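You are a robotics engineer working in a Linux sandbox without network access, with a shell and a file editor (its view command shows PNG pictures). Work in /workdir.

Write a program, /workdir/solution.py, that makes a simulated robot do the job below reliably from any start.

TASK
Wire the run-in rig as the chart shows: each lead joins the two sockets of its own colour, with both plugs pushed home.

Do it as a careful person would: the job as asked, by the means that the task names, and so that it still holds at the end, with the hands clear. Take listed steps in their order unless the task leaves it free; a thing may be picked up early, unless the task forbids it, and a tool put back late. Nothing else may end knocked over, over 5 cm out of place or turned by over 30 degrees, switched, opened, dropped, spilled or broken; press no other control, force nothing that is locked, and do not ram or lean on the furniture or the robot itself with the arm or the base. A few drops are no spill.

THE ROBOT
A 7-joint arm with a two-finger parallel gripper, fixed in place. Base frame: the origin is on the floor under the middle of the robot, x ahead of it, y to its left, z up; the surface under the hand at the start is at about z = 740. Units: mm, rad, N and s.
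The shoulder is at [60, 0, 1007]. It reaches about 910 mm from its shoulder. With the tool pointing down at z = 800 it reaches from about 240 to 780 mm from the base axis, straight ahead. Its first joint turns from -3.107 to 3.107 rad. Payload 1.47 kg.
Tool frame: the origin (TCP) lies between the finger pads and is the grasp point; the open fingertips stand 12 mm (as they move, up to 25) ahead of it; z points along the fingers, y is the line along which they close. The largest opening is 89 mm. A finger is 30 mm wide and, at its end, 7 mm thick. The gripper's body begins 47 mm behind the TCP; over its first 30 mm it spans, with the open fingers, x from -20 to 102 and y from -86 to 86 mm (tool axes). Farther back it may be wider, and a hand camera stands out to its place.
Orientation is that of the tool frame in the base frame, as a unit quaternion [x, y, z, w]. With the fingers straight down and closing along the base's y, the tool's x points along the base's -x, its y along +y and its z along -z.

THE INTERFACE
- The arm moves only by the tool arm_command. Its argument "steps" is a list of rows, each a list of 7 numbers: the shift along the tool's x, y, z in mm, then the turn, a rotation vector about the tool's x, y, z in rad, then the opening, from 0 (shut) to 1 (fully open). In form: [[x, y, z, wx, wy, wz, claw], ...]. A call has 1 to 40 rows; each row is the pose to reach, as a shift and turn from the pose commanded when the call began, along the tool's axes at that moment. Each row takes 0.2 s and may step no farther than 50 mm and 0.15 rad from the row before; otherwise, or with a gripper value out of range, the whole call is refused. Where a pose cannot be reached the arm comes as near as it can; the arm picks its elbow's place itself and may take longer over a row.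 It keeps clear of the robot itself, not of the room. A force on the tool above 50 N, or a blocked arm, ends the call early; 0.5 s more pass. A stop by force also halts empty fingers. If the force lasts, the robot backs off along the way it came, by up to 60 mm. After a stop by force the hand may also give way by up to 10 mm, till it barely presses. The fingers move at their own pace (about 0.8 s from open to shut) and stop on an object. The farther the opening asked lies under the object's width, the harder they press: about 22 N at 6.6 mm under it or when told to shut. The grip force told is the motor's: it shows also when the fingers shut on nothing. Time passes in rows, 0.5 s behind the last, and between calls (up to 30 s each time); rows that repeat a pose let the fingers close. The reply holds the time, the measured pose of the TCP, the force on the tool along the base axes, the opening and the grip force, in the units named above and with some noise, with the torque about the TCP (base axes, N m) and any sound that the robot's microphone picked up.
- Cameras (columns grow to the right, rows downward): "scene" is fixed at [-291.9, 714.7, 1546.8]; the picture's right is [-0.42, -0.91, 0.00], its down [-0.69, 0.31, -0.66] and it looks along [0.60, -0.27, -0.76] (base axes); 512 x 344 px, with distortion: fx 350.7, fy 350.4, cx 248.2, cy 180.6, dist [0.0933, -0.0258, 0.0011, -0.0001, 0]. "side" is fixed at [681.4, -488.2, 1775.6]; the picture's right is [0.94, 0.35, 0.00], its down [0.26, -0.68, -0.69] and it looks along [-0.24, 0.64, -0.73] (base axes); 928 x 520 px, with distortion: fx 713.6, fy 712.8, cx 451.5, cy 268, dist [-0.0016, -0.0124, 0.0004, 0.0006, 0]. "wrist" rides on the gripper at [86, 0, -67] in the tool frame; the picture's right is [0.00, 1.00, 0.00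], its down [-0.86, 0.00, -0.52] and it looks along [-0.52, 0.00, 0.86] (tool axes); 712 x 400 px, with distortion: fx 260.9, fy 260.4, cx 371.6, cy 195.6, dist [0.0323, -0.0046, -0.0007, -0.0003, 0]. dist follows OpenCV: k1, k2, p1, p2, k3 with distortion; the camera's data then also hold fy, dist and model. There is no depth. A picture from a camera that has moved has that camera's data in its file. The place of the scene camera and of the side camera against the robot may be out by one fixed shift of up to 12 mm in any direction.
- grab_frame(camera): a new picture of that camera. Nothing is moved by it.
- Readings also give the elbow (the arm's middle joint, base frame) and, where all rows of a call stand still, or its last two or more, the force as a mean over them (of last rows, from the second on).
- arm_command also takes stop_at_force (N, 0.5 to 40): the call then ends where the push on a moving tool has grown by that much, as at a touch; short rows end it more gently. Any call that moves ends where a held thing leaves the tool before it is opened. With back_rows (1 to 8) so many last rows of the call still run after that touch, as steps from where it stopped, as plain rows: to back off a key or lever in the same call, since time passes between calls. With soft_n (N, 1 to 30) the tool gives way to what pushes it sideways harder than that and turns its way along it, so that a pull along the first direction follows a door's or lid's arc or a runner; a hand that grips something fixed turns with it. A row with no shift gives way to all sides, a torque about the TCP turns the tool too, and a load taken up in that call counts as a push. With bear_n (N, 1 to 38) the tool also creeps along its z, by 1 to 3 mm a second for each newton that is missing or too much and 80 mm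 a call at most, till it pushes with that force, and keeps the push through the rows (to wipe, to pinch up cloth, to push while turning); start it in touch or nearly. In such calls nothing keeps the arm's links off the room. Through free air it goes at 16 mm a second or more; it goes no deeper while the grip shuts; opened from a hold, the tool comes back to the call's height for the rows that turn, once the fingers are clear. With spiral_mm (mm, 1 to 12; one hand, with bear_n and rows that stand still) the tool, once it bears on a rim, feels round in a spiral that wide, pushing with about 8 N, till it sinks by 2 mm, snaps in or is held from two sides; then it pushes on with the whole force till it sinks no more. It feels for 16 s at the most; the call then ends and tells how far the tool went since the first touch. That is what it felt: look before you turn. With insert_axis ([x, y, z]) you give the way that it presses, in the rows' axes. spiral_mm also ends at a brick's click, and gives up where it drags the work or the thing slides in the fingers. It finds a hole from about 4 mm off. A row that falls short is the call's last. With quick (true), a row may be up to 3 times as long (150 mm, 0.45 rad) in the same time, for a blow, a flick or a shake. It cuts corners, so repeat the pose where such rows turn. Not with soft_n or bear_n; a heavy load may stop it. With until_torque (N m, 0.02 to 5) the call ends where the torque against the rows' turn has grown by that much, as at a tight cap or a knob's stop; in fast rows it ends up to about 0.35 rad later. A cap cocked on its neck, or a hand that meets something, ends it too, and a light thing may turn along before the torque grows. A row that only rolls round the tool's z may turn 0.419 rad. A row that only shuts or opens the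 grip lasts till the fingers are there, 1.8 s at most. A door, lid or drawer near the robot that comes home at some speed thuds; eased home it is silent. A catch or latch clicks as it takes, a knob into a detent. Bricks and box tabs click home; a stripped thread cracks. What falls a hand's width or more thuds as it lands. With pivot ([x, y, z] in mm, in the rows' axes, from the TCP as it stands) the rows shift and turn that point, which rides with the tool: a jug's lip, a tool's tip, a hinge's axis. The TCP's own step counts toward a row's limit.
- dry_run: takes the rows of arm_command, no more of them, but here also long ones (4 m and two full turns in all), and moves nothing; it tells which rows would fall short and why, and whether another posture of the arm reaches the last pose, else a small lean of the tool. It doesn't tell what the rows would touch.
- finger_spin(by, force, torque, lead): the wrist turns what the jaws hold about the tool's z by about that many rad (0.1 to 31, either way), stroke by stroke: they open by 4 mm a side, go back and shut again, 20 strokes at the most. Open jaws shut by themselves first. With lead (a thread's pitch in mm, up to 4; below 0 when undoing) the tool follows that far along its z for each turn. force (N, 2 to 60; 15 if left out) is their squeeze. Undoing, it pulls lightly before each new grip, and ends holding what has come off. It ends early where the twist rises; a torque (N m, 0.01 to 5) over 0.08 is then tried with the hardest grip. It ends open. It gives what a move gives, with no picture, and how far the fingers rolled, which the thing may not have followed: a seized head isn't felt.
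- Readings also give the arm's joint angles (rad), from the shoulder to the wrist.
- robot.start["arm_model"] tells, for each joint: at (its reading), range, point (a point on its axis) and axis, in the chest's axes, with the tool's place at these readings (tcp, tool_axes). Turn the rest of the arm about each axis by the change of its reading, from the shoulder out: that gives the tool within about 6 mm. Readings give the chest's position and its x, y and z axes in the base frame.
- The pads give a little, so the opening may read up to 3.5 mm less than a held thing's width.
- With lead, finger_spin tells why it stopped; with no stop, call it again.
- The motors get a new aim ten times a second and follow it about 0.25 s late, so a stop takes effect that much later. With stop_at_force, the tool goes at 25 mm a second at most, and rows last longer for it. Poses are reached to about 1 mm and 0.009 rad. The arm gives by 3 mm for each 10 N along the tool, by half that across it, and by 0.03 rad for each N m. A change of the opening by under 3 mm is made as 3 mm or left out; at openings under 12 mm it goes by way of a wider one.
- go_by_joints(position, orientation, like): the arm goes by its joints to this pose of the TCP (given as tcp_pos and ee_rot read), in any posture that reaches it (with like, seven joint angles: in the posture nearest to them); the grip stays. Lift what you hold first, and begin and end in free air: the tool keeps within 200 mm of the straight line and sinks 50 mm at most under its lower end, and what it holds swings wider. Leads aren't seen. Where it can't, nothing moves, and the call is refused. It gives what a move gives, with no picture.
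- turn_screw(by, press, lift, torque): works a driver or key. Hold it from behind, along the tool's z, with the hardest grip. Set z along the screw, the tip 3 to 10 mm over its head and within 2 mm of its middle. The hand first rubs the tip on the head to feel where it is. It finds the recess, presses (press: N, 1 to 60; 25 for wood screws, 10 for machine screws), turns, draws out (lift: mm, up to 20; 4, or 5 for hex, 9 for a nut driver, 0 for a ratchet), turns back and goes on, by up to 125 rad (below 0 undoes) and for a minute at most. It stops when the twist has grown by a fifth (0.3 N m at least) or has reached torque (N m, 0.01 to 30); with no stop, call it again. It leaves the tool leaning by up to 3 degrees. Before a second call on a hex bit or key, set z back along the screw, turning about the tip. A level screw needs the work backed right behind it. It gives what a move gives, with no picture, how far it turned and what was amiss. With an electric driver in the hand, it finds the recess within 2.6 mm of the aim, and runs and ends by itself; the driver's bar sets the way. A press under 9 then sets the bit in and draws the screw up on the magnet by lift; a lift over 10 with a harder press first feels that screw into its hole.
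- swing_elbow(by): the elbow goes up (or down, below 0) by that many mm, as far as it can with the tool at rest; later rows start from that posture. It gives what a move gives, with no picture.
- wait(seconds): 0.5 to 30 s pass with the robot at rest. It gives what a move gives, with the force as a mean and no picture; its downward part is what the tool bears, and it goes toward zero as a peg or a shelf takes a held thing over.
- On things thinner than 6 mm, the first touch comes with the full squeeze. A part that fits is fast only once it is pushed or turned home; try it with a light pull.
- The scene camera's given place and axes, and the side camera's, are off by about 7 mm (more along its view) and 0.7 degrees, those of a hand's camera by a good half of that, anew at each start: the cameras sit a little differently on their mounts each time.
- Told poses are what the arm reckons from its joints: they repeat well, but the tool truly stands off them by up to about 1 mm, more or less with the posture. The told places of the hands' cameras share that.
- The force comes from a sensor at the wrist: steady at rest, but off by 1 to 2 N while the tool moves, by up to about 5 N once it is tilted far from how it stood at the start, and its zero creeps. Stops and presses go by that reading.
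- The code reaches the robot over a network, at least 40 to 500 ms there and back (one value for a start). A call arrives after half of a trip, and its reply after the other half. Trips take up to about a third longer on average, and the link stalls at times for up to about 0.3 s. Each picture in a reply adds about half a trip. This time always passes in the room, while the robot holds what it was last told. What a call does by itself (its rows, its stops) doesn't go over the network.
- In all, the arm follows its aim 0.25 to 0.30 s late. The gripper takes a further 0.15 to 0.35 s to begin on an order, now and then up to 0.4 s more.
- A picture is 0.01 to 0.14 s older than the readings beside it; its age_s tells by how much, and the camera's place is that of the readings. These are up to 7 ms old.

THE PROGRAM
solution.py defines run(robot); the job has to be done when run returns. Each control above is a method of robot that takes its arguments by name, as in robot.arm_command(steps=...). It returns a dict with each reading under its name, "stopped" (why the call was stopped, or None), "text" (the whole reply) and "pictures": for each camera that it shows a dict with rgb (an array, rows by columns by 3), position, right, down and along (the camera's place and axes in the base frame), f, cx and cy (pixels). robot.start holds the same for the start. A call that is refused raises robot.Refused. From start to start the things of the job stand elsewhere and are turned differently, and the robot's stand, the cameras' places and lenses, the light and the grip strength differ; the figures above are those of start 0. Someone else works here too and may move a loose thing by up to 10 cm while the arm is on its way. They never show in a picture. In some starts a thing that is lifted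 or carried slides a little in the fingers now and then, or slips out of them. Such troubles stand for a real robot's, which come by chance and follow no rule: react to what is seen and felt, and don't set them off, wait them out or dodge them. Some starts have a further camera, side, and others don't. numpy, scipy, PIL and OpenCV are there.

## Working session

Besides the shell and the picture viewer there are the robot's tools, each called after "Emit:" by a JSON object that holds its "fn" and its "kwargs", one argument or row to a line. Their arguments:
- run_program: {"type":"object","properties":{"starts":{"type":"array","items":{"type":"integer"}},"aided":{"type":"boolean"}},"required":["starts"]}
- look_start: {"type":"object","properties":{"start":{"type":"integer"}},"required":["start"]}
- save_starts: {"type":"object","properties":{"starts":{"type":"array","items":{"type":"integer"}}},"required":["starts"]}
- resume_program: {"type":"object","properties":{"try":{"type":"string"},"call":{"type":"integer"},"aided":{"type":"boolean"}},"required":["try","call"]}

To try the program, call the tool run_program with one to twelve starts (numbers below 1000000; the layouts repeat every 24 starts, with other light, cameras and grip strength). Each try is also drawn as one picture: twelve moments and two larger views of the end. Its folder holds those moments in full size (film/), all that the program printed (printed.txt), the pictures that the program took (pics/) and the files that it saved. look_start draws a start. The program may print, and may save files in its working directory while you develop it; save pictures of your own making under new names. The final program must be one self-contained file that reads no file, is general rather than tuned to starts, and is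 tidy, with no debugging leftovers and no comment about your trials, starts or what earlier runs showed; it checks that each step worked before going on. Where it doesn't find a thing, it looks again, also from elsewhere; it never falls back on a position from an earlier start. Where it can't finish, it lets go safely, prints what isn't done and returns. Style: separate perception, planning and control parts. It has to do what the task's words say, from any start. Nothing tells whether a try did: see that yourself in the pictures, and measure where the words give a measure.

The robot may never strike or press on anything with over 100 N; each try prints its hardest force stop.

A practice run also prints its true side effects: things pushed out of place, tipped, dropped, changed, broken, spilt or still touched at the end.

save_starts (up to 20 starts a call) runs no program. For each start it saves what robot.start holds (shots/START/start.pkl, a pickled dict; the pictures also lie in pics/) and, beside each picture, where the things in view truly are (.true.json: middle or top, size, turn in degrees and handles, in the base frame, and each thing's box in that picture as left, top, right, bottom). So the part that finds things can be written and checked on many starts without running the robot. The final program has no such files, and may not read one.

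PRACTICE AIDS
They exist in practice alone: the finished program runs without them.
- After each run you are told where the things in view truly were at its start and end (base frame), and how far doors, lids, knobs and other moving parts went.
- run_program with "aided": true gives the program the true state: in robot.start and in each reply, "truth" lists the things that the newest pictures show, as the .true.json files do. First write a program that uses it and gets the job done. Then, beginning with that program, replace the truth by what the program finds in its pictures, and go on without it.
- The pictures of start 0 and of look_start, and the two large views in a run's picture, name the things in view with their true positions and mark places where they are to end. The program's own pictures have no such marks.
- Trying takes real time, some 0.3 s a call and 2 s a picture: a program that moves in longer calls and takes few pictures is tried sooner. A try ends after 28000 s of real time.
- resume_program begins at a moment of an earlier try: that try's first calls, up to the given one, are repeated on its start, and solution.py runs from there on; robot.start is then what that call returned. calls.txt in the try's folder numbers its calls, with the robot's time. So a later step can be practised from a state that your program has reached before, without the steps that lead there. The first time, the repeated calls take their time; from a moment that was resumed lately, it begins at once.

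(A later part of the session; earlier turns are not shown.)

```bash
cd /workdir && cp -r parts tmp/parts_038 2>/dev/null; wc -l parts/*.py; cat build.sh; cat parts/p3_do.py
```

```text
  148 parts/p0_head.py
  720 parts/p1_see.py
  430 parts/p2_plan.py
  540 parts/p3_do.py
   81 parts/p9_dev.py
 1919 total
#!/bin/sh
cd /workdir
if [ "$1" = dev ]; then cat parts/p0_head.py parts/p1_see.py parts/p2_plan.py parts/p3_do.py parts/p9_dev.py > solution.py
else cat parts/p0_head.py parts/p1_see.py parts/p2_plan.py parts/p3_do.py > solution.py; fi
python3 -m py_compile solution.py && wc -l solution.py
# ======================================================================== control

DOUBTFUL_GAP = 0.6       # a plug that shows farther out than this is pushed again
HOME_TOLERANCE = 1.3     # one that still shows farther out than this after the push is not home
SAG = 0.5                # of the tip of a held plug


class Setback(Exception):
    """A step did not work; the job goes on from a fresh look."""


class Arm:
    """Moves the hand and keeps its readings."""

    def __init__(self, robot):
        self.robot = robot
        self.kinematics = Kinematics(robot.start)
        self.snaps = 0
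        self.note(robot.start)
        self.aim, self.claw = self.pose, min(self.opening / MAX_OPENING, 1.0)

    def note(self, reply):
        self.pose = Pose(reply["tcp_pos"], Rotation.from_quat(reply["ee_rot"]).as_matrix())
        self.joints = np.array(reply["joint angles"], float)
        self.opening, self.force = reply["opening"], np.array(reply["contact_force"], float)
        self.stopped = bool(reply.get("stopped"))
        self.snaps += "snap" in str(reply.get("heard"))

    def move(self, *waypoints, opening=None, rest=1, stride=45.0, guard=None, pushing=False):
        """Goes straight from waypoint to waypoint; False if it was stopped or fell short.

        guard is the growth of force that stops it; with pushing it need not arrive, and keeps up the push.
        """
        if opening is not None:
            self.claw = opening / MAX_OPENING
        path, last = [], self.aim
        for waypoint in waypoints:
            step = last.step_to(waypoint)
            count = int(np.ceil(max(np.linalg.norm(step[:3]) / stride, np.linalg.norm(step[3:]) / 0.13, 1)))
            path += [last.nudged(step * min(k / count, 1)) for k in range(1, count + rest + 1)]
            last = waypoint
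        options = {} if guard is None else {"stop_at_force": guard}
        for first in range(0, len(path), 20):
            part = path[first:first + 20]
            rows = [self.aim.step_to(pose).tolist() + [self.claw] for pose in part]
            self.note(self.robot.arm_command(steps=rows, **options))
            self.aim = part[-1]
            if self.stopped or not (pushing or self.aim.near(self.pose, 4, 0.05)):
                self.aim = Pose(self.pose.p, self.aim.R) if self.aim.near(self.pose, np.inf, 0.015) else self.pose
                return False
            if not pushing:
                self.aim = Pose((self.aim.p + self.pose.p) / 2, self.aim.R)
        return True

    def set_fingers(self, opening):
        self.move(self.aim, opening=opening, rest=3, pushing=True)

    def grip(self, least, most):
        """Shuts the fingers in small steps, so that nothing is wedged; True if they hold a width in this range."""
        pose, force = self.pose, self.force
        for opening in np.arange(19, max(least - 3.5, 5), -3.3):
            self.move(self.aim, opening=opening, rest=0, pushing=True)
            if np.linalg.norm(self.force - force) > 8 or not pose.near(self.pose, 3, 0.05):
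                return False
        if least < self.opening < most + 1.5:
            self.set_fingers(0)
        return self.claw == 0 and least < self.opening < most

    def relax(self):
        """Ends a push by aiming at where the hand is."""
        self.move(Pose(self.pose.p, self.aim.R), pushing=True)

    def feel_for_hole(self, direction):
        """Bears lightly in a direction and feels round in a spiral until the tip sinks."""
        self.note(self.robot.arm_command(steps=[[0.0] * 6 + [self.claw]] * 6, bear_n=10, spiral_mm=5,
                                         insert_axis=(self.aim.R.T @ direction).tolist()))
        self.aim = self.pose

    def go_by_joints(self, pose, posture):
        try:
            reply = self.robot.go_by_joints(position=pose.p.tolist(), like=posture.tolist(),
                                            orientation=Rotation.from_matrix(pose.R).as_quat().tolist())
        except self.robot.Refused:
            return False
        self.note(reply)
        arrived = self.pose.near(pose, 4, 0.05)
        self.aim = pose if arrived else self.pose
        return arrived

    def raise_elbow(self):
        if self.kinematics.swung(self.joints):
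            self.note(self.robot.swing_elbow(by=300))

    def picture(self):
        return self.robot.grab_frame(camera="wrist")["pictures"]["wrist"]


class Wiring:
    """The job, step by step, each step checked before the next."""

    MOST_MOVES, MOST_DRAWS, MOST_RESEATS = 60, 8, 8

    def __init__(self, robot):
        self.arm, self.bench = Arm(robot), Bench()
        self.kinematics = self.arm.kinematics
        self.planner = Planner(self.kinematics, self.bench)
        self.first_view = self.bench.view_of(robot.start["pictures"]["wrist"], self.arm.pose, self.arm.opening)
        self.searched, self.reseated, self.home, self.draws = {}, [], set(), 0

    # ---------------------------------------------------------------- getting about and looking

    def look(self):
        return self.bench.view_of(self.arm.picture(), self.arm.pose, self.arm.opening)

    def slacken(self):
        """Gives way to a cord that pulls the hand sideways."""
        arm = self.arm
        pull = arm.force * [1, 1, 0]
        if np.linalg.norm(pull) > 3:
            target = arm.aim.shifted(30 * unit(pull))
            if self.planner.clears_rig(target, arm.opening, 6):
                arm.move(target, guard=7)

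    def rise(self, height):
        """Draws the hand straight up to a height or to the end of its reach; False if a cord keeps it down."""
        arm, z = self.arm, self.bench.rig.bench_z + height
        for guard in (8, 10, 13, 17, 21, 25):
            if arm.aim.p[2] > z - 8 or arm.move(arm.aim.at_height(z), guard=guard, rest=0) or not arm.stopped:
                return True
            self.slacken()
            if arm.opening < 38:
                arm.set_fingers(arm.opening + 5)
        return arm.aim.p[2] > z - 30

    def travel(self, pose, opening, posture=None):
        """Takes the empty hand up, across and down to a pose, turning the wrist right round if it must."""
        arm, planner = self.arm, self.planner
        posture = self.kinematics.best_posture(pose, arm.joints) if posture is None else posture
        if posture is None or not planner.clears_rig(pose, opening):
            return False
        near = self.kinematics.same_side(arm.joints, posture) and arm.aim.near(pose, 30, 0.4)
        if near and arm.move(pose, opening=opening, guard=8):
            return True
        connected = self.kinematics.connected(arm.joints, posture)
        if not self.rise(TRAVEL_HEIGHT):
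            return False
        over = planner.overhead(pose)
        if not (connected and arm.move(over, opening=opening) and self.kinematics.same_side(arm.joints, posture)):
            arm.move(planner.in_lane(planner.overhead(arm.aim), TRAVEL_HEIGHT), opening=opening)
            gate = planner.in_lane(over, TRAVEL_HEIGHT)
            turned = arm.go_by_joints(gate, posture) or arm.go_by_joints(*self.kinematics.eased(gate, posture))
            if not (turned and arm.move(over)):
                return False
        arrived = arm.move(pose)
        arm.raise_elbow()
        return arrived

    def look_from(self, place, angles):
        """A view from a place in the rig's frame; None if the hand cannot get there."""
        pose = self.planner.station(place, angles, self.arm.joints)
        return self.look() if pose is not None and self.travel(pose, MAX_OPENING) else None

    def find_rig(self):
        """Looks for the sockets from where the hand is, then from higher places all round."""
        arm, view = self.arm, self.first_view
        azimuth = heading_of(arm.pose.p - self.kinematics.shoulder)
        height = max(arm.pose.p[2], NOMINAL_BENCH_Z + 330)
        for swing in (0, 0.5, -0.5, 1.0, -1.0, 1.6, -1.6, None):
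            self.bench.rig = find_rig(view)
            if self.bench.rig is not None or swing is None:
                break
            lookout = tool_pose(self.kinematics.shoulder + 400 * level(azimuth + swing), azimuth + swing - 0.3)
            arm.move(arm.aim.at_height(height), lookout.at_height(height), opening=MAX_OPENING)
            view = self.look()
        return self.bench.rig is not None

    def survey(self):
        """Calibrates the camera on the sockets from several places, and notes the plugs seen from there."""
        bench, views, good_views, error = self.bench, [], 0, np.inf
        for station in CALIBRATION_STATIONS + SPARE_STATIONS:
            if station in SPARE_STATIONS and good_views >= 4 and error < 0.4:
                break
            view = self.look_from(*station)
            if view is None:
                continue
            if not views:
                bench.rig = find_rig(view) or bench.rig
                bench.colour = bench_colour_in(view, bench.rig)
                view.segment(bench.colour)
            views.append(view)
            bench.rig, bench.mount, counts, error = calibrate(views, bench.rig, bench.mount, 12)
            good_views = sum(count >= 3 for count in counts)
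        for view in views:
            view.set_mount(bench.mount)
            bench.update(view)
        return good_views >= 2 and error < 1

    def search(self, colour):
        """Looks for plugs of a colour from the likeliest place not yet tried; False if none is left."""
        rig = self.bench.rig
        likely = np.array([-200, 1.2 * np.mean([SOCKETS[k][1] for k in rig.sockets_of(colour)]), 200])
        for station in sorted(SEARCH_STATIONS, key=lambda station: np.linalg.norm(station[0] - likely)):
            if station not in self.searched:
                view = self.searched[station] = self.look_from(*station)
                if view is not None:
                    self.bench.update(view)
                    return True
        return False

    # ---------------------------------------------------------------- handling a plug

    def hover(self, pick):
        if not self.travel(pick.tool.shifted(HOVER_HEIGHT * UP), pick.grip.opening, pick.posture):
            self.planner.failed_grips.append(pick.grip.spot)
            raise Setback("could not get over a plug")

    def approach(self, plug, socket):
        """Hovers over a plug until a look from there confirms the pick.

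        Returns the plug as seen then and the pick, which is None if room must be made first.
        """
        planner = self.planner
        pick = planner.plan_pick(planner.grips_for(plug), socket, self.arm.joints)
        for loyalty in (0.5, 2, 6, 12):
            if pick is None:
                break
            self.hover(pick)
            view, expected = self.look(), plug
            seen = self.bench.update(view, [plug.colour])
            plug = min(seen, key=lambda other: np.linalg.norm(other.pose.p - expected.pose.p), default=None)
            if plug is None or np.linalg.norm(plug.pose.p - expected.pose.p) > 60:
                if pick.grip.part == "cord" and shows_cord(view, expected.colour, pick.grip.spot):
                    return expected, pick
                self.bench.forget(expected)
                self.bench.phantoms.append(expected.pose.p)
                raise Setback(f"a {expected.colour} plug is not where it was seen")
            if planner.blocker_of(plug) is not None:
                return plug, None
            pick = planner.plan_pick(planner.grips_for(plug), socket, self.arm.joints, loyalty)
            if pick is not None and pick.ready:
                return plug, pick
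        planner.failed_grips += [grip.spot for grip in planner.grips_for(plug)]
        raise Setback(f"no way to grip a {plug.colour} plug")

    def grasp(self, colour, pick):
        """Closes the fingers on a plug or its cord; returns the plug's pose in the tool frame.

        A plug that lies rolled onto an edge is wider and higher; one held by its cord is taken to trail straight.
        """
        arm, grip = self.arm, pick.grip
        self.bench.disturb(colour, grip.spot.p)
        self.searched = {}
        arm.move(pick.tool.shifted(HOVER_HEIGHT * UP), pick.tool.shifted(50 * UP), opening=grip.opening, rest=0)
        arm.move(pick.tool, guard=5, stride=8)
        if arm.pose.p[2] - pick.tool.p[2] + grip.gap < 7.5 and arm.grip(*grip.widths):
            heading = grip.spot.heading + np.pi * grip.backwards
            centre = np.r_[grip.centre[:2], grip.spot.p[2] + max(BODY_HALF, arm.opening / 2)]
            if grip.part == "cord":
                centre = grip.spot.p + grip.setback * level(heading) + BODY_HALF * UP
            return Pose(arm.pose.to_local(centre) * [1, 0, 1], pick.tool.R.T @ turn(heading * UP))
        self.planner.failed_grips.append(grip.spot)
        self.let_go(grip.opening)
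        self.bench.update(self.look())
        raise Setback(f"missed a {colour} plug")

    def let_go(self, opening=GRIP_OPENING - 2):
        """Opens the fingers and draws them straight up."""
        self.arm.set_fingers(opening)
        self.rise(CARRY_HEIGHT + 15)

    def carry(self, *waypoints):
        """Moves what is held, gently enough to notice a cord that catches."""
        width = self.arm.opening
        arrived = self.arm.move(*waypoints, guard=7, rest=0)
        if self.arm.opening < 0.6 * width:
            self.let_go()
            self.bench.update(self.look())
            raise Setback("a plug slipped out of the fingers")
        return arrived

    def lift(self, held):
        """Draws the held plug clear of the face and of seated plugs, and up to the lane."""
        arm, rig = self.arm, self.bench.rig
        tip = rig.frame.to_local((arm.pose * held).to_base([PIN_TIP, 0, 0]))
        raised = arm.aim.shifted(16 * UP - 4 * rig.inward)
        drawn = raised.shifted(-np.clip(tip[0] + 46, 0, 50) * rig.inward)
        up = drawn.at_height(rig.bench_z + CARRY_HEIGHT)
        return self.carry(raised, drawn, up, self.planner.in_lane(up, CARRY_HEIGHT))

    def lay_down(self):
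        """Lowers the hand until it or what it holds touches the bench, lets go and looks at the place."""
        arm = self.arm
        self.slacken()
        lowest = arm.aim.to_base(hand_points(round(arm.opening)))[:, 2].min()
        arm.move(arm.aim.shifted((self.bench.rig.bench_z + 2 - lowest) * UP), guard=4, rest=0)
        self.let_go()
        self.bench.update(self.look())

    def set_down(self, colour, held, dragged=False):
        """Takes the held plug to a free spot, low over the bench if it is dragged by its cord, and lays it there."""
        arm, rig = self.arm, self.bench.rig
        height = arm.aim.p[2] + DRAG_LIFT if dragged else rig.bench_z + CARRY_HEIGHT
        target = self.planner.plan_set_down(colour, arm.pose, held, arm.joints, dragged)
        if target is None:
            target = self.planner.in_lane(arm.aim.shifted(-50 * rig.inward), 0)
        self.carry(arm.aim.shifted(-4 * rig.inward).at_height(height), target.at_height(height))
        self.lay_down()

    def draw_out(self, colour):
        """Finds in space a lead whose plug does not lie open on the bench, and draws its end to a free spot."""
        leads = carve([view for view in self.searched.values() if view is not None], self.bench.rig)
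        self.searched = {}
        grips = self.planner.grips_in_space(colour, leads)
        pick = self.planner.plan_pick(grips, self.bench.open_sockets(colour)[0], self.arm.joints)
        if pick is None:
            raise Setback(f"no way to take the {colour} lead")
        self.hover(pick)
        held = self.grasp(colour, pick)
        self.planner.failed_grips.append(pick.grip.spot)
        self.set_down(colour, held, dragged=True)

    # ---------------------------------------------------------------- plugging in

    def slid_along_sight(self, held, advance):
        """The held pose whose tip is so much farther ahead and yet shows at the same place in the picture."""
        sight = held.to_base([PIN_TIP, 0, 0]) - self.first_view.tool.to_local(self.first_view.camera.p)
        return held.shifted(advance * sight / (sight @ held.R[:, 0]))

    def tool_for(self, held, hole, depth):
        """The hand's pose that holds a plug square to the face, with its tip this deep in the hole."""
        rig = self.bench.rig
        return Pose(hole + (depth - PIN_TIP) * rig.inward, rig.frame.R) * held.inverse()

    def depth_of(self, held, hole):
        return float(((self.arm.pose * held).to_base([PIN_TIP, 0, 0]) - hole) @ self.bench.rig.inward)

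    def push_home(self, held, hole):
        """Pushes a plug whose pin is in the hole, harder if need be; True if it was heard to snap in."""
        snaps = self.arm.snaps
        for overtravel in (6.5, 11):
            self.arm.move(self.tool_for(held, hole, PIN_LENGTH + overtravel), stride=3, rest=2, guard=30, pushing=True)
            self.arm.relax()
            if self.arm.snaps > snaps:
                return True
        return False

    def enter(self, held, hole, feel):
        """Puts the pin a little way into the hole, with feel by a spiral; returns how deep it got."""
        self.carry(self.tool_for(held, hole, -3 if feel else -5))
        if feel:
            self.arm.feel_for_hole(self.bench.rig.inward)
        else:
            self.arm.move(self.tool_for(held, hole, 6), stride=1.5, rest=2, pushing=True)
        return self.depth_of(held, hole)

    def insert(self, socket, held):
        """Brings the held plug to its socket and pushes it home; False if the pin did not get into the hole."""
        arm, rig = self.arm, self.bench.rig
        before = self.tool_for(held, rig.holes[socket], -STAND_OFF)
        if not self.carry(before.at_height(rig.bench_z + CARRY_HEIGHT), before):
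            return False
        view = self.look()
        held, hole = refine_hold(view, SOCKETS[socket][0], held), find_hole(view, rig.holes[socket], rig)
        hole = (rig.holes[socket] if hole is None else hole) + SAG * UP
        if held is None or not self.planner.clears_rig(self.tool_for(held, hole, PIN_LENGTH - 6), arm.opening):
            return False
        for feel in (False, True, True):
            depth = self.enter(held, hole, feel)
            if depth > 3:
                felt = (arm.pose * held).to_base([PIN_TIP - depth, 0, 0])
                snapped = self.push_home(held, felt if feel else hole)
                depth = self.depth_of(held, hole)
                if snapped or depth > 10:
                    return True
            held = self.slid_along_sight(held, np.clip(np.clip(depth, -1, 1.5) - depth, -6, 6))
            arm.move(self.tool_for(held, hole, -3), pushing=True)
        self.carry(self.tool_for(held, hole, -STAND_OFF))
        return False

    def look_at_sockets(self, left):
        return self.look_from((-35, left, CARRY_HEIGHT + 25), (0, 0, 0))

    def gap_at(self, socket, view):
        """How far a socket's plug stands out, or None; unless the view shows it home, also judged from either side."""
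        rig = self.bench.rig
        gaps = [view and seat_gap(view, rig, socket)]
        if gaps[0] is None or gaps[0] > HOME_TOLERANCE:
            views = [self.look_at_sockets(SOCKETS[socket][1] + side) for side in (30, -30)]
            gaps += [seat_gap(view, rig, socket) for view in views if view is not None]
        gaps = [gap for gap in gaps if gap is not None]
        return float(np.median(gaps)) if gaps else None

    def grasp_in_socket(self, socket, gap):
        """Takes hold of a plug that stands out of its socket; returns its pose in the tool frame, or None."""
        arm, rig = self.arm, self.bench.rig
        plug = rig.seat(socket).shifted(-gap * rig.inward)
        tool = tool_pose(plug.p - (USUAL_SETBACK + 1) * rig.inward + 20 * UP, rig.heading)
        if self.travel(tool.shifted(45 * UP), GRIP_OPENING - 2) and arm.move(tool, guard=5) and arm.grip(*BODY_WIDTHS):
            return arm.pose.inverse() * plug
        return None

    def give_up(self, socket, held):
        """Takes the held plug away from its socket and lays it down, to begin afresh."""
        self.planner.failed_sockets.append(socket)
        self.carry(self.planner.in_lane(self.arm.aim, CARRY_HEIGHT))
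        self.set_down(SOCKETS[socket][0], held)

    def note_empty(self, socket):
        self.bench.seated.discard(socket)
        self.home.discard(socket)
        self.searched = {}

    def unplug(self, socket, held):
        """Draws the held plug out of its socket and lays it down; False if it did not come with the hand."""
        drawn = self.arm.move(self.tool_for(held, self.bench.rig.holes[socket], -STAND_OFF), stride=4, guard=30)
        if not drawn or self.arm.opening < BODY_WIDTHS[0]:
            return False
        self.note_empty(socket)
        self.give_up(socket, held)
        return True

    def check_seat(self, socket, view):
        """Notes whether a socket's plug is home. One that stands out is pushed again, and pulled out if that fails."""
        self.home.discard(socket)
        gap, allowed, pushes = self.gap_at(socket, view), DOUBTFUL_GAP, 0
        while gap is not None and gap > allowed and self.reseated.count(socket) < self.MOST_RESEATS:
            self.reseated.append(socket)
            held = self.grasp_in_socket(socket, gap)
            if held is not None:
                if pushes != 2:
                    self.push_home(held, self.bench.rig.holes[socket])
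                elif self.unplug(socket, held):
                    return
                allowed, pushes = HOME_TOLERANCE, pushes + 1
            self.let_go()
            gap = self.gap_at(socket, self.look())
        if gap is None:
            self.note_empty(socket)
        elif gap <= HOME_TOLERANCE:
            self.home.add(socket)

    def make_room(self, plug):
        """Unplugs the lead that hems in a loose plug and lays its end aside; that plug is then looked for afresh."""
        bench, planner = self.bench, self.planner
        socket = planner.blocker_of(plug)
        planner.favoured, planner.clearings = plug.colour, planner.clearings + 1
        held = self.grasp_in_socket(socket, 0.0)
        if held is not None and self.unplug(socket, held):
            bench.loose = [other for other in bench.loose if other.colour != plug.colour]
            bench.phantoms, bench.under_loops, planner.failed_grips = [], [], []
        else:
            self.let_go()
            self.check_seat(socket, self.look())

    def wire(self, plug, socket):
        """Takes one plug to its socket, or else takes a step that makes this easier."""
        plug, pick = self.approach(plug, socket)
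        if pick is None:
            return self.make_room(plug)
        held = self.grasp(plug.colour, pick)
        self.bench.forget(plug)
        if pick.grip.part == "cord":
            self.planner.failed_grips.append(pick.grip.spot)
            return self.set_down(plug.colour, held, dragged=True)
        if not self.lift(held):
            self.planner.failed_grips.append(pick.grip.spot)
            return self.lay_down()
        if not pick.direct:
            return self.set_down(plug.colour, held)
        if not self.insert(socket, held):
            return self.give_up(socket, held)
        self.let_go()
        view = self.look()
        self.bench.seated.add(socket)
        self.bench.update(view)
        self.check_seat(socket, view)

    def inspect(self):
        """Looks at every seated plug once more, from the front; True if none has come out."""
        count = len(self.bench.seated)
        for group in ((7, 8, 9), (4, 5, 6), (2, 3), (0, 1)):
            view = self.look_at_sockets(np.mean([SOCKETS[socket][1] for socket in group]))
            for socket in self.bench.seated.intersection(group):
                self.check_seat(socket, view)
        return len(self.bench.seated) == count

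    def choose(self):
        """The next plug and its socket, looking round for plugs as needed; None if no plug can be taken."""
        bench = self.bench
        while len(self.searched) < 2 and bench.unseen_colours():
            self.search(bench.unseen_colours()[0])
        move = self.planner.next_move(self.arm.pose.p)
        while move is None and bench.open_colours() and self.search(bench.open_colours()[0]):
            move = self.planner.next_move(self.arm.pose.p)
        return move

    def remedy(self):
        """Tries what may help when no plug can be taken; False if there is nothing to try."""
        planner, colours = self.planner, self.bench.open_colours()
        hemmed_in = [plug for plug in planner.due_plugs() if planner.blocker_of(plug) is not None]
        if hemmed_in:
            self.make_room(hemmed_in[0])
        elif planner.favoured in colours:
            planner.favoured = None
        elif colours and self.draws < self.MOST_DRAWS:
            self.draws += 1
            self.draw_out(colours[self.draws % len(colours)])
        else:
            return False
        return True

    def work(self):
        """Wires plug after plug until all are seen to be seated, or nothing more helps."""
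        for _ in range(self.MOST_MOVES):
            try:
                move = self.choose()
                if move is not None:
                    self.wire(*move)
                elif not self.remedy() and self.inspect():
                    break
            except (Setback, self.arm.robot.Refused, ValueError, cv2.error) as setback:
                print("Trying again:", setback)
                if self.arm.claw == 0:
                    self.lay_down()

    def do(self):
        """Does the job; returns what is left undone."""
        bench = self.bench
        if not (self.find_rig() and self.survey()):
            return ["the rig's sockets were not found, so no lead is plugged in"]
        self.work()
        if self.rise(TRAVEL_HEIGHT):
            self.arm.move(self.planner.in_lane(self.arm.aim, TRAVEL_HEIGHT))
        return [f"{colour} socket {k + 1} of 10 has " + ("a plug that is not home" if k in bench.seated else "no plug")
                for k, (colour, _) in enumerate(SOCKETS) if k not in self.home]


def run(robot):
    undone = Wiring(robot).do()
    print("Not done: " + "; ".join(undone) if undone else "All ten plugs are home.")
```

```bash
cd /workdir && cat parts/p2_plan.py
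```

```text
# ======================================================================== planning

GRIP_OPENING = 26.0
BODY_WIDTHS, CORD_WIDTHS = (10.8, 19.0), (0.6, 10.5)     # that the shut fingers may read
USUAL_SETBACK = 8.0      # of the TCP behind the middle of a plug
HOVER_HEIGHT = 70.0      # of the hand over a grip, where it looks at the plug
CARRY_HEIGHT = 100.0     # of the TCP over the bench
TRAVEL_HEIGHT = 215.0    # of the TCP over the bench, where no loop of cord reaches the fingers
LANE = -95.0             # the hand travels at least this far in front of the face
DRAG_LIFT = 18.0         # of a cord by which a plug is drawn along
STAND_OFF = 24.0         # of the pin from the face, where plug and hole are both in sight
LEANS = np.radians([0, 6, 12, 22])
CROWDED = 7.0            # the crowding from which room is made for a grip
HOPELESS = 20.0          # the cost from which a grip is not tried
MOST_CLEARINGS = 5       # so often may a plug be pulled out again to make room

# Places to look from, in the rig's frame: TCP, then heading, lean and roll in degrees.
CALIBRATION_STATIONS = (((-155, 20, 310), (0, 0, 0)), ((-110, 220, 160), (0, 0, -20)), ((-95, 120, 120), (-30, 0, 0)),
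                        ((-85, 0, 160), (0, 20, 0)), ((-50, -46, 85), (0, 0, 0)), ((-120, -200, 160), (-10, 0, 15)))
SPARE_STATIONS = tuple(((-75, y, 140), (y / 30, 0, 0)) for y in range(-260, 261, 130))
SEARCH_STATIONS = tuple(((x, y, z), (y / 30, lean, 0))
                        for x, z, lean in ((-140, 190, 0), (-20, 160, -22)) for y in range(-390, 391, 130))


class Kinematics:
    """Joint angles for poses of the tool, from the told model of the arm."""

    def __init__(self, start):
        model = start["arm_model"]
        chest = Pose(start["chest position"], np.transpose(start["chest axes"]))
        self.rest = np.array(model["at"], float)
        self.points = chest.to_base(model["point"])
        self.axes = np.array([unit(chest.R @ axis) for axis in model["axis"]])
        self.tool = chest * Pose(model["tcp"], np.transpose(model["tool_axes"]))
        self.shoulder = self.points[0]
        self.low, self.high = np.transpose(model["range"]) + np.array([[0.06], [-0.06]])
        self.low[[0, 2, 3, 4]], self.high[[0, 2, 4]] = (-1.95, -1.3, 0.75, -1.1), (1.95, 1.3, 1.1)

    def forward(self, joints):
        pose = Pose(np.zeros(3), np.eye(3))
        for point, axis, angle in zip(self.points, self.axes, joints - self.rest):
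            rotation = turn(axis * angle)
            pose = pose * Pose(point - rotation @ point, rotation)
        return pose * self.tool

    def distance(self, place):
        return float(np.linalg.norm((place - self.shoulder)[:2]))

    def postures(self, pose):
        """The joint angles that reach a pose with the elbow up: two sets near the stop of the wrist's roll."""
        def errors(joints):
            return np.r_[self.forward(joints).step_to(pose) * [1, 1, 1, 300, 300, 300], joints[2], joints[4]]

        azimuth = heading_of(pose.p - self.shoulder)
        roll = wrap(azimuth - pose.heading)
        postures = []
        for last in {roll, roll - 2 * np.pi * np.sign(roll)} if abs(roll) > 2.3 else {roll}:
            guess = self.plain_posture(azimuth, last)
            fit = least_squares(errors, guess, bounds=(self.low, self.high), max_nfev=30, ftol=1e-3)
            if np.linalg.norm(fit.fun[:6]) < 0.5:
                postures.append(fit.x)
        return postures

    def plain_posture(self, azimuth, roll):
        return np.clip([azimuth, 0.4, 0, 1.8, 0, 1.0, roll], self.low + 0.01, self.high - 0.01)

    def eased(self, pose, posture):
        """A pose and posture at the same place that keep the wrist's roll farther from its stop."""
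        azimuth, roll = heading_of(pose.p - self.shoulder), np.clip(posture[6], -2.2, 2.2)
        return tool_pose(pose.p, azimuth - roll), self.plain_posture(azimuth, roll)

    @staticmethod
    def same_side(first, second):
        """Whether the hand gets from one posture to the other by the shorter turn."""
        return abs((second - first) @ [1, 0, 1, 0, 0, 0, -1]) < 2.6

    @staticmethod
    def swung(joints):
        """Whether the elbow has gone far round to one side."""
        return abs(joints[2]) > 1.6 or abs(joints[0]) > 2.6

    def connected(self, first, second):
        """Whether a plain move leads from one posture to the other."""
        return self.same_side(first, second) and not self.swung(first)

    def effort(self, posture, present):
        return 0.5 * posture[2] ** 2 + (0 if self.connected(present, posture) else 0.5)

    def best_posture(self, pose, present, direct=False):
        """The easiest posture for a pose, or None; with direct, only one that needs no full turn of the wrist."""
        postures = [posture for posture in self.postures(pose) if not direct or self.connected(present, posture)]
        return min(postures, key=lambda posture: self.effort(posture, present), default=None)


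@functools.lru_cache(maxsize=None)
def hand_points(opening):
    return np.concatenate([grid(*(np.linspace(low, high, 3) for low, high in box)) for box in hand_boxes(opening)])


def hand_clearance(tool, opening, spheres):
    """The least distance of the hand, with the slot between its fingers, from rows of centre and radius."""
    if not len(spheres):
        return np.inf
    local, half = tool.to_local(spheres[:, :3]), opening / 2 + 7
    slot = ((-15, 15), (-half, half), (-50, finger_reach(opening)))
    return min(np.min(box_distance(local, box) - spheres[:, 3]) for box in hand_boxes(opening) + [slot])


def plug_spheres(poses):
    along = np.array([[x, 0, 0] for x in (-28, -21, -13, -3, 7, 16, 22, 28)], float)
    radii = [3.3, 4.7, 7, 7, 7, 2, 2, 2]
    return np.array([np.c_[pose.to_base(along), radii] for pose in poses]).reshape(-1, 4)


def cord_spheres(rig, socket):
    """Where the cord of a seated plug is likely to hang, up to the middle of the lead's loop."""
    span = SOCKETS[sum(rig.sockets_of(SOCKETS[socket][0])) - socket][1] - SOCKETS[socket][1]
    radius, lengths = abs(span) / 2, np.arange(8, CORD_LENGTH / 2 + 8, 11)
    straight = np.minimum(lengths, (CORD_LENGTH - np.pi * radius) / 2)
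    angles = (lengths - straight) / radius
    points = np.c_[BOOT_END - straight - radius * np.sin(angles), span / 2 * (1 - np.cos(angles)),
                   -40 * ramp(lengths, 0, 130) ** 1.5]
    return np.c_[rig.seat(socket).to_base(points), 3 + lengths / 12]


class Grip:
    """A way to take hold of a lead whose plug has its middle at centre.

    spot: where the fingers close, at the level that the lead lies on, heading as the hand does;
    part: "body" if the plug can go in as it is held, else "end" or "cord";
    gap: of the fingertips over the spot; widths: the least and most that the shut fingers may read;
    crowding: the share of the cost that comes from other leads.
    """

    def __init__(self, centre, spot, part="body", backwards=False, opening=GRIP_OPENING):
        self.centre, self.part, self.backwards, self.opening = centre, part, backwards, opening
        self.spot, self.setback = spot.nudged([0, 0, 0, 0, 0, np.pi * backwards]), np.linalg.norm((centre - spot.p)[:2])
        self.gap, self.widths = (0.8, CORD_WIDTHS) if part == "cord" else (1.5, BODY_WIDTHS)
        self.cost, self.crowding, self.least_lean = 0.0, 0.0, 0.0

    def leans(self):
        """The leans of the hand at which the fingertips still reach well down the sides of the body."""
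        return LEANS[self.gap + (self.setback * (self.part != "cord") + 5) * np.sin(LEANS) < 9.5]

    def tool(self, lean=0.0):
        """The pose of the hand that has its fingertips on the spot."""
        tool = tool_pose(np.zeros(3), self.spot.heading, lean)
        tips = self.spot.p + (self.gap + 15 * np.sin(lean)) * UP
        return tool.shifted(tips - finger_reach(self.opening) * tool.R[:, 2])


class Pick:
    """A grip with the hand's pose and posture for it.

    direct: the plug can go straight to its socket; ready: the hand already hovers over the grip.
    """

    def __init__(self, grip, tool, posture, direct, ready, cost):
        self.grip, self.tool, self.posture = grip, tool, posture
        self.direct, self.ready, self.cost = direct, ready, cost


class Planner:
    """Chooses what to do next, and how, from what is known of the bench.

    favoured is the colour of a lead for which room was made; it is wired before the others.
    """

    def __init__(self, kinematics, bench):
        self.kinematics, self.bench = kinematics, bench
        self.failed_grips, self.failed_sockets = [], []
        self.favoured, self.clearings = None, 0

    def station(self, place, angles, joints):
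        """A pose to look from, given in the rig's frame and turned a little if the arm gets there more easily so."""
        rig, kinematics, options = self.bench.rig, self.kinematics, []
        heading, lean, roll = np.radians(angles)
        for swing in (0, -0.2, 0.2, -0.45, 0.45):
            pose = tool_pose(rig.frame.to_base(place), rig.heading + heading + swing, lean, roll)
            for posture in kinematics.postures(pose):
                options.append((abs(swing) + kinematics.effort(posture, joints), pose))
        return min(options, key=lambda option: option[0])[1] if options else None

    def in_lane(self, pose, height):
        """The pose drawn back to the lane in front of the rig, at a height over the bench."""
        rig = self.bench.rig
        ahead = max(rig.frame.to_local(pose.p)[0] - LANE, 0)
        return pose.shifted(-ahead * rig.inward).at_height(rig.bench_z + height)

    def overhead(self, pose):
        """The pose raised to the height for travel, at a distance from the shoulder that suits the arm."""
        outward, distance = unit((pose.p - self.kinematics.shoulder) * [1, 1, 0]), self.kinematics.distance(pose.p)
        height = max(pose.p[2], self.bench.rig.bench_z + TRAVEL_HEIGHT)
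        return pose.shifted((np.clip(distance, 450, 660) - distance) * outward).at_height(height)

    def clears_rig(self, tool, opening, margin=2.0):
        return self.bench.rig.clearance(tool.to_base(hand_points(round(opening)))).min() > margin

    def blocking(self, tool, opening, sockets, loop_cost=4.0):
        """The cost of having the hand here while these sockets are taken: by a plug, its stiff cord end or its loop."""
        rig, cost = self.bench.rig, 0.0
        for socket in sockets:
            if np.linalg.norm(rig.holes[socket] - tool.p) < 260:
                cord = cord_spheres(rig, socket)
                cost += (20 * ramp(hand_clearance(tool, opening, plug_spheres([rig.seat(socket)])), 3, 1)
                         + 5 * ramp(hand_clearance(tool, opening, cord[:3]), 2, -3)
                         + loop_cost * ramp(hand_clearance(tool, opening, cord[3:]), 3, -12))
        return cost

    def usual_grip(self, plug_pose):
        spot = Pose.lying(plug_pose.p, plug_pose.heading).at_height(self.bench.rig.bench_z)
        return Grip(plug_pose.p, spot.nudged([-USUAL_SETBACK, 0, 0, 0, 0, 0]))

    def weigh_cords(self, plug, grip):
        """Notes the cost of cords that lie or hang where the fingers go; a shallow grip stays above those beside."""
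        length, sides = np.arange(-16, 17, 2), np.outer([-1, 1], np.arange(9, grip.opening / 2 + 9, 2)).ravel()
        others, seated = set(COLOURS) - {plug.colour}, self.bench.seated_colours()
        strips = grip.spot.to_base(grid(length, sides, [CORD_RADIUS]))
        beside, foreign = plug.cords_at(strips, set(COLOURS)), plug.cords_at(strips, others)
        across = plug.cords_at(grip.spot.to_base(grid(length, (-4, 0, 4), [4 if grip.part == "cord" else 15])), others)
        hanging = plug.cords_at(grip.spot.to_base(grid(length, np.r_[sides, -4, 0, 4], (18, 34))), others & seated)
        shallow = max(beside, hanging) > 0.5 and grip.part != "cord"
        if shallow:
            grip.gap = 5.3
            grip.crowding += 1 + 0.3 * max(grip.setback - USUAL_SETBACK, 0)
        if max(foreign, across, hanging) > 0.5:
            grip.widths = (grip.widths[0], min(grip.widths[1], 16.0))
        grip.crowding += 4 * beside * (not shallow) + 6 * across + 1.5 * hanging

    def rated(self, grips, obstacles):
        """Those grips that keep clear of the rig, the cheapest first once obstacles and past failures are counted."""
        clear = []
        for grip in grips:
            leans = (lean for lean in grip.leans() if self.clears_rig(grip.tool(lean), grip.opening))
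            grip.least_lean = next(leans, None)
            if grip.least_lean is not None:
                tool = grip.tool(grip.least_lean)
                grip.crowding += (10 * ramp(hand_clearance(tool, grip.opening, obstacles), 1.5, -1)
                                  + self.blocking(tool, grip.opening, self.bench.seated, 1.5)
                                  + sum(2 * grip.spot.near(other, 9, 0.3) + 1.5 * grip.spot.near(other, 25, np.inf)
                                        for other in self.failed_grips))
                grip.cost += 0.4 * (grip.opening < GRIP_OPENING) + 5 * grip.least_lean + grip.crowding
                clear.append(grip)
        return sorted(clear, key=lambda grip: grip.cost)

    def grips_for(self, plug):
        """The ways to take a plug that lies on the bench, by its body or by the cord behind it."""
        floor = Pose.lying(plug.pose.p, plug.pose.heading).at_height(self.bench.rig.bench_z)
        spots = [(floor.nudged([-setback, 0, 0, 0, 0, 0]), cost, part) for setback, cost, part in
                 ((USUAL_SETBACK, 0, "body"), (15, 0.9, "body"), (22, 2.5, "body"), (-5, 5, "end"))]
        spots += [(pose.at_height(floor.p[2]), 6 + 0.4 * k, "cord") for k, pose in enumerate(plug.cord[1:10:2])]
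        under_loop = any(np.linalg.norm(plug.pose.p - place) < 10 for place in self.bench.under_loops)
        grips = []
        for (spot, cost, part), backwards, opening in itertools.product(spots, (False, True), (GRIP_OPENING, 21.0)):
            grip = Grip(plug.pose.p, spot, "end" if backwards and part == "body" else part, backwards, opening)
            grip.cost = max(cost, 3) + 3 if backwards else cost
            grip.crowding = 9.0 * (under_loop and part != "cord")
            self.weigh_cords(plug, grip)
            grips.append(grip)
        return self.rated(grips, plug_spheres([other.pose for other in self.bench.loose if other is not plug]))

    def grips_in_space(self, colour, leads):
        """The ways to take a lead near its loose end, wherever that hangs, given the points of all leads."""
        bench, own = self.bench, leads[colour]
        anchors = bench.anchors(colour)
        for anchor in anchors:
            own = own[np.linalg.norm(own - anchor - 30 * bench.rig.inward, axis=1) > 45]
        if not len(own):
            return []
        others = np.concatenate([points for name, points in leads.items() if name != colour])
        end, pieces = loose_end(own)
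        grips = []
        for (piece, clearness), backwards in itertools.product(pieces, (False, True)):
            spot = piece.at_height(max(piece.p[2] - 11, bench.rig.bench_z))
            grip = Grip(end, spot, "cord", backwards, 30.0)
            inside = box_distance(spot.to_local(others), ((-16, 16), (-22, 22), (0, 100))) < 0
            grip.widths, grip.crowding = (CORD_WIDTHS[0], BODY_WIDTHS[1]), 6 * ramp(np.sum(inside), 0, 25)
            grip.cost = (min(np.linalg.norm(piece.p - end) / 25, 8) + 8 * ramp(clearness, 0.5, 0.2) + backwards
                         + sum(6 * ramp(np.linalg.norm(piece.p - anchor), 105, 35) for anchor in anchors))
            grips.append(grip)
        return self.rated(grips, [])

    def pairing_cost(self, plug, socket):
        """The cost of a lead's first plug going to this socket: a crossed cord, or the other plug dragged along."""
        rig, hole, cost = self.bench.rig, self.bench.rig.holes[socket], 0.0
        for twin in (other.pose.p for other in self.bench.loose_of(plug.colour) if other is not plug):
            rest = rig.holes[sum(rig.sockets_of(plug.colour)) - socket]
            side = (plug.pose.p - twin) @ rig.left
            cost += (3 * (side * (hole - rest) @ rig.left < 0) + 1 * (side * (hole - twin) @ rig.left < 0)
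                     + max(np.linalg.norm(twin - hole) - CORD_LENGTH, 0) / 100)
        return cost

    def lifting_cost(self, plug, other):
        """The cost of taking a plug up while another lies loose on a lead that crosses over its own."""
        return max((ramp(np.linalg.norm(plug.pose.p - place), 200, 60)
                    * (1 + 7 * ramp(np.linalg.norm(other.pose.p - place), 150, 30))
                    for upper, lower, place in self.bench.crossings if (upper, lower) == (other.colour, plug.colour)),
                   default=0.0)

    def urgency_cost(self, plug, grips, hand):
        """Why a plug should wait: it is crowded, doubtful or far.

        One that is awkward anyhow needs the room now.
        """
        awkward = min(grip.cost - grip.crowding for grip in grips)
        return (grips[0].cost - 1.3 * awkward + 3 * (1 - plug.trust) + np.linalg.norm(plug.pose.p - hand) / 700
                + max(self.kinematics.distance(plug.pose.p) - 715, 0) / 30
                + 2.5 * (len(self.bench.open_sockets(plug.colour)) - 1))

    def due_plugs(self):
        return self.bench.loose_of(self.favoured) if self.bench.open_sockets(self.favoured) else self.bench.loose

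    def blocker_of(self, plug):
        """The socket to unplug for a loose plug: its lead would get between the fingers, or leaves no free grip."""
        if self.clearings == MOST_CLEARINGS:
            return None
        tool = self.usual_grip(plug.pose).tool()
        costs = {k: self.blocking(tool, GRIP_OPENING, [k]) for k in self.bench.seated if SOCKETS[k][0] != plug.colour}
        near = [k for k in costs if costs[k] > 1]
        blockers = [k for k in near if plug.under_loop({SOCKETS[k][0]}, np.arange(-9, 10, 2), (12, 20, 28))]
        if near and not any(grip.part == "body" and grip.crowding < CROWDED for grip in self.grips_for(plug)):
            blockers = blockers or near
        return max(blockers, key=costs.get, default=None)

    def next_move(self, hand):
        """The plug and socket that begin the order in which the plugs are least in each other's way, or None."""
        bench = self.bench
        plugs, now, blocked = [], [], []
        for plug in self.due_plugs():
            grips = self.grips_for(plug)
            if grips and grips[0].cost < HOPELESS:
                plugs.append(plug)
                now.append(self.urgency_cost(plug, grips, hand))
                tool = self.usual_grip(plug.pose).tool()
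                blocked.append([min(self.blocking(tool, GRIP_OPENING, [k]), 10) for k in range(len(SOCKETS))])
        under = [[self.lifting_cost(plug, other) for other in plugs] for plug in plugs]
        pairing = {(n, k): self.pairing_cost(plug, k)
                   for n, plug in enumerate(plugs) for k in bench.open_sockets(plug.colour)}

        def options(left, taken):
            for (n, k), pair in pairing.items():
                if n in left and k not in taken:
                    first = all(SOCKETS[other][0] != plugs[n].colour for other in taken)
                    cost = pair * first + sum(blocked[n][other] for other in taken) + sum(under[n][m] for m in left)
                    yield cost + rest(left - {n}, taken | {k}), n, k

        @functools.lru_cache(maxsize=None)
        def rest(left, taken):
            return min((cost for cost, _, _ in options(left, taken)), default=0.0)

        moves = [(cost + now[n] + 2 * self.failed_sockets.count(k), n, k)
                 for cost, n, k in options(frozenset(range(len(plugs))), frozenset())]
        return (plugs[min(moves)[1]], min(moves)[2]) if moves else None

    def plan_pick(self, grips, socket, joints, loyalty=0.0):
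        """The best of these grips on a plug that is bound for a socket, as a pick; None if none will do.

        loyalty is the cost of a pick over which the hand does not yet hover.
        """
        rig, kinematics, best = self.bench.rig, self.kinematics, None
        below = kinematics.forward(joints).shifted(-HOVER_HEIGHT * UP)

        @functools.lru_cache(maxsize=None)
        def at_socket(lean):
            return kinematics.postures(tool_pose(rig.seat(socket).p + 20 * UP, rig.heading, lean))

        for grip in grips:
            if grip.cost >= (HOPELESS if best is None else min(best.cost, HOPELESS)):
                break
            for lean in (lean for lean in grip.leans() if lean >= grip.least_lean):
                tool = grip.tool(lean)
                postures = kinematics.postures(tool) if self.clears_rig(tool, grip.opening) else []
                for posture in postures:
                    onward = [other for other in at_socket(lean) if kinematics.connected(posture, other)]
                    direct = bool(onward) and grip.part == "body"
                    ready = kinematics.same_side(joints, posture) and below.near(tool, 25, 0.3)
                    cost = grip.cost + 5 * (lean - grip.least_lean) + loyalty * (not ready)
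                    cost += kinematics.effort(posture, joints)
                    cost += kinematics.effort(onward[0], posture) if direct else 3.5 * (grip.part == "body")
                    if best is None or cost < best.cost:
                        best = Pick(grip, tool, posture, direct, ready, cost)
                if postures:
                    break
        return best

    def tether_cost(self, anchor, tether, start, end, hand):
        """The cost of taking a plug from start to end while its lead is anchored: a taut cord, or one crossed."""
        before, after = (np.array([start, end]) - anchor) @ self.bench.rig.left
        return max(np.linalg.norm(hand - anchor) - tether, 0) / 6 + 2.5 * ramp(after * np.sign(before), 50, 10)

    def plan_set_down(self, colour, tool, held, joints, dragged):
        """The hand's pose that lays a plug on a free spot, from where it is easily picked up again.

        held is the plug's pose in the tool frame; a dragged plug trails behind the hand on its cord.
        """
        bench, rig = self.bench, self.bench.rig
        here = (tool * held).p
        anchors, first = bench.anchors(colour), None if colour == self.favoured else self.favoured
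        tether = 0.85 * (CORD_LENGTH - BOOT_END - np.linalg.norm((here - tool.p)[:2])) if dragged else 185
        headings, targets = np.radians([0, -30, 30, -65, 65]), []
        for x, y, heading in grid(np.arange(-200, -79, 20), np.arange(-400, 401, 20), headings):
            spot = Pose.lying(rig.frame.to_base([x, y, BODY_HALF]), rig.heading + heading)
            target, distance = spot * held.inverse(), np.linalg.norm((spot.p - here)[:2])
            if distance < 260 and rig.frame.to_local(target.p)[0] > -235:
                cost = (abs(heading) + distance / 120 + max(x + 100, 0) / 20
                        + sum(self.tether_cost(anchor, tether, here, spot.p, target.p) for anchor in anchors)
                        + max(self.kinematics.distance(spot.p) - 660, 0) / 20
                        + max(430 - self.kinematics.distance(target.p), 0) / 40
                        + 3 * sum(np.linalg.norm(spot.p - other.p) < 30 for other in self.failed_grips)
                        + sum(6 * ramp(np.linalg.norm(spot.p - plug.pose.p), 170, 60) for plug in bench.loose_of(first))
                        + 4 * dragged * abs(wrap(heading_of(tool.p - target.p) - spot.heading)))
                targets.append((cost, spot, target))
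        area = grid(np.arange(-36, 37, 3), np.arange(-24, 25, 3), [0])
        neighbours = plug_spheres([other.pose for other in bench.loose])
        taken = bench.seated.union(bench.open_sockets(first))

        def crowding(spot, target):
            hands = [self.usual_grip(spot).tool(), target] + [tool.nudged(tool.step_to(target) / 2)] * dragged
            return (50 * bench.clutter(spot.to_base(area), colour).mean()
                    + 5 * (hand_clearance(target, 40, neighbours) < 3)
                    + sum(self.blocking(hand, GRIP_OPENING, taken) for hand in hands))

        targets = [(cost + crowding(spot, target), target)
                   for cost, spot, target in sorted(targets, key=lambda entry: entry[0])[:300]]
        for _, target in sorted(targets, key=lambda entry: entry[0])[:60]:
            if self.clears_rig(target, GRIP_OPENING) and self.kinematics.best_posture(target, joints, True) is not None:
                return target
        return None
```

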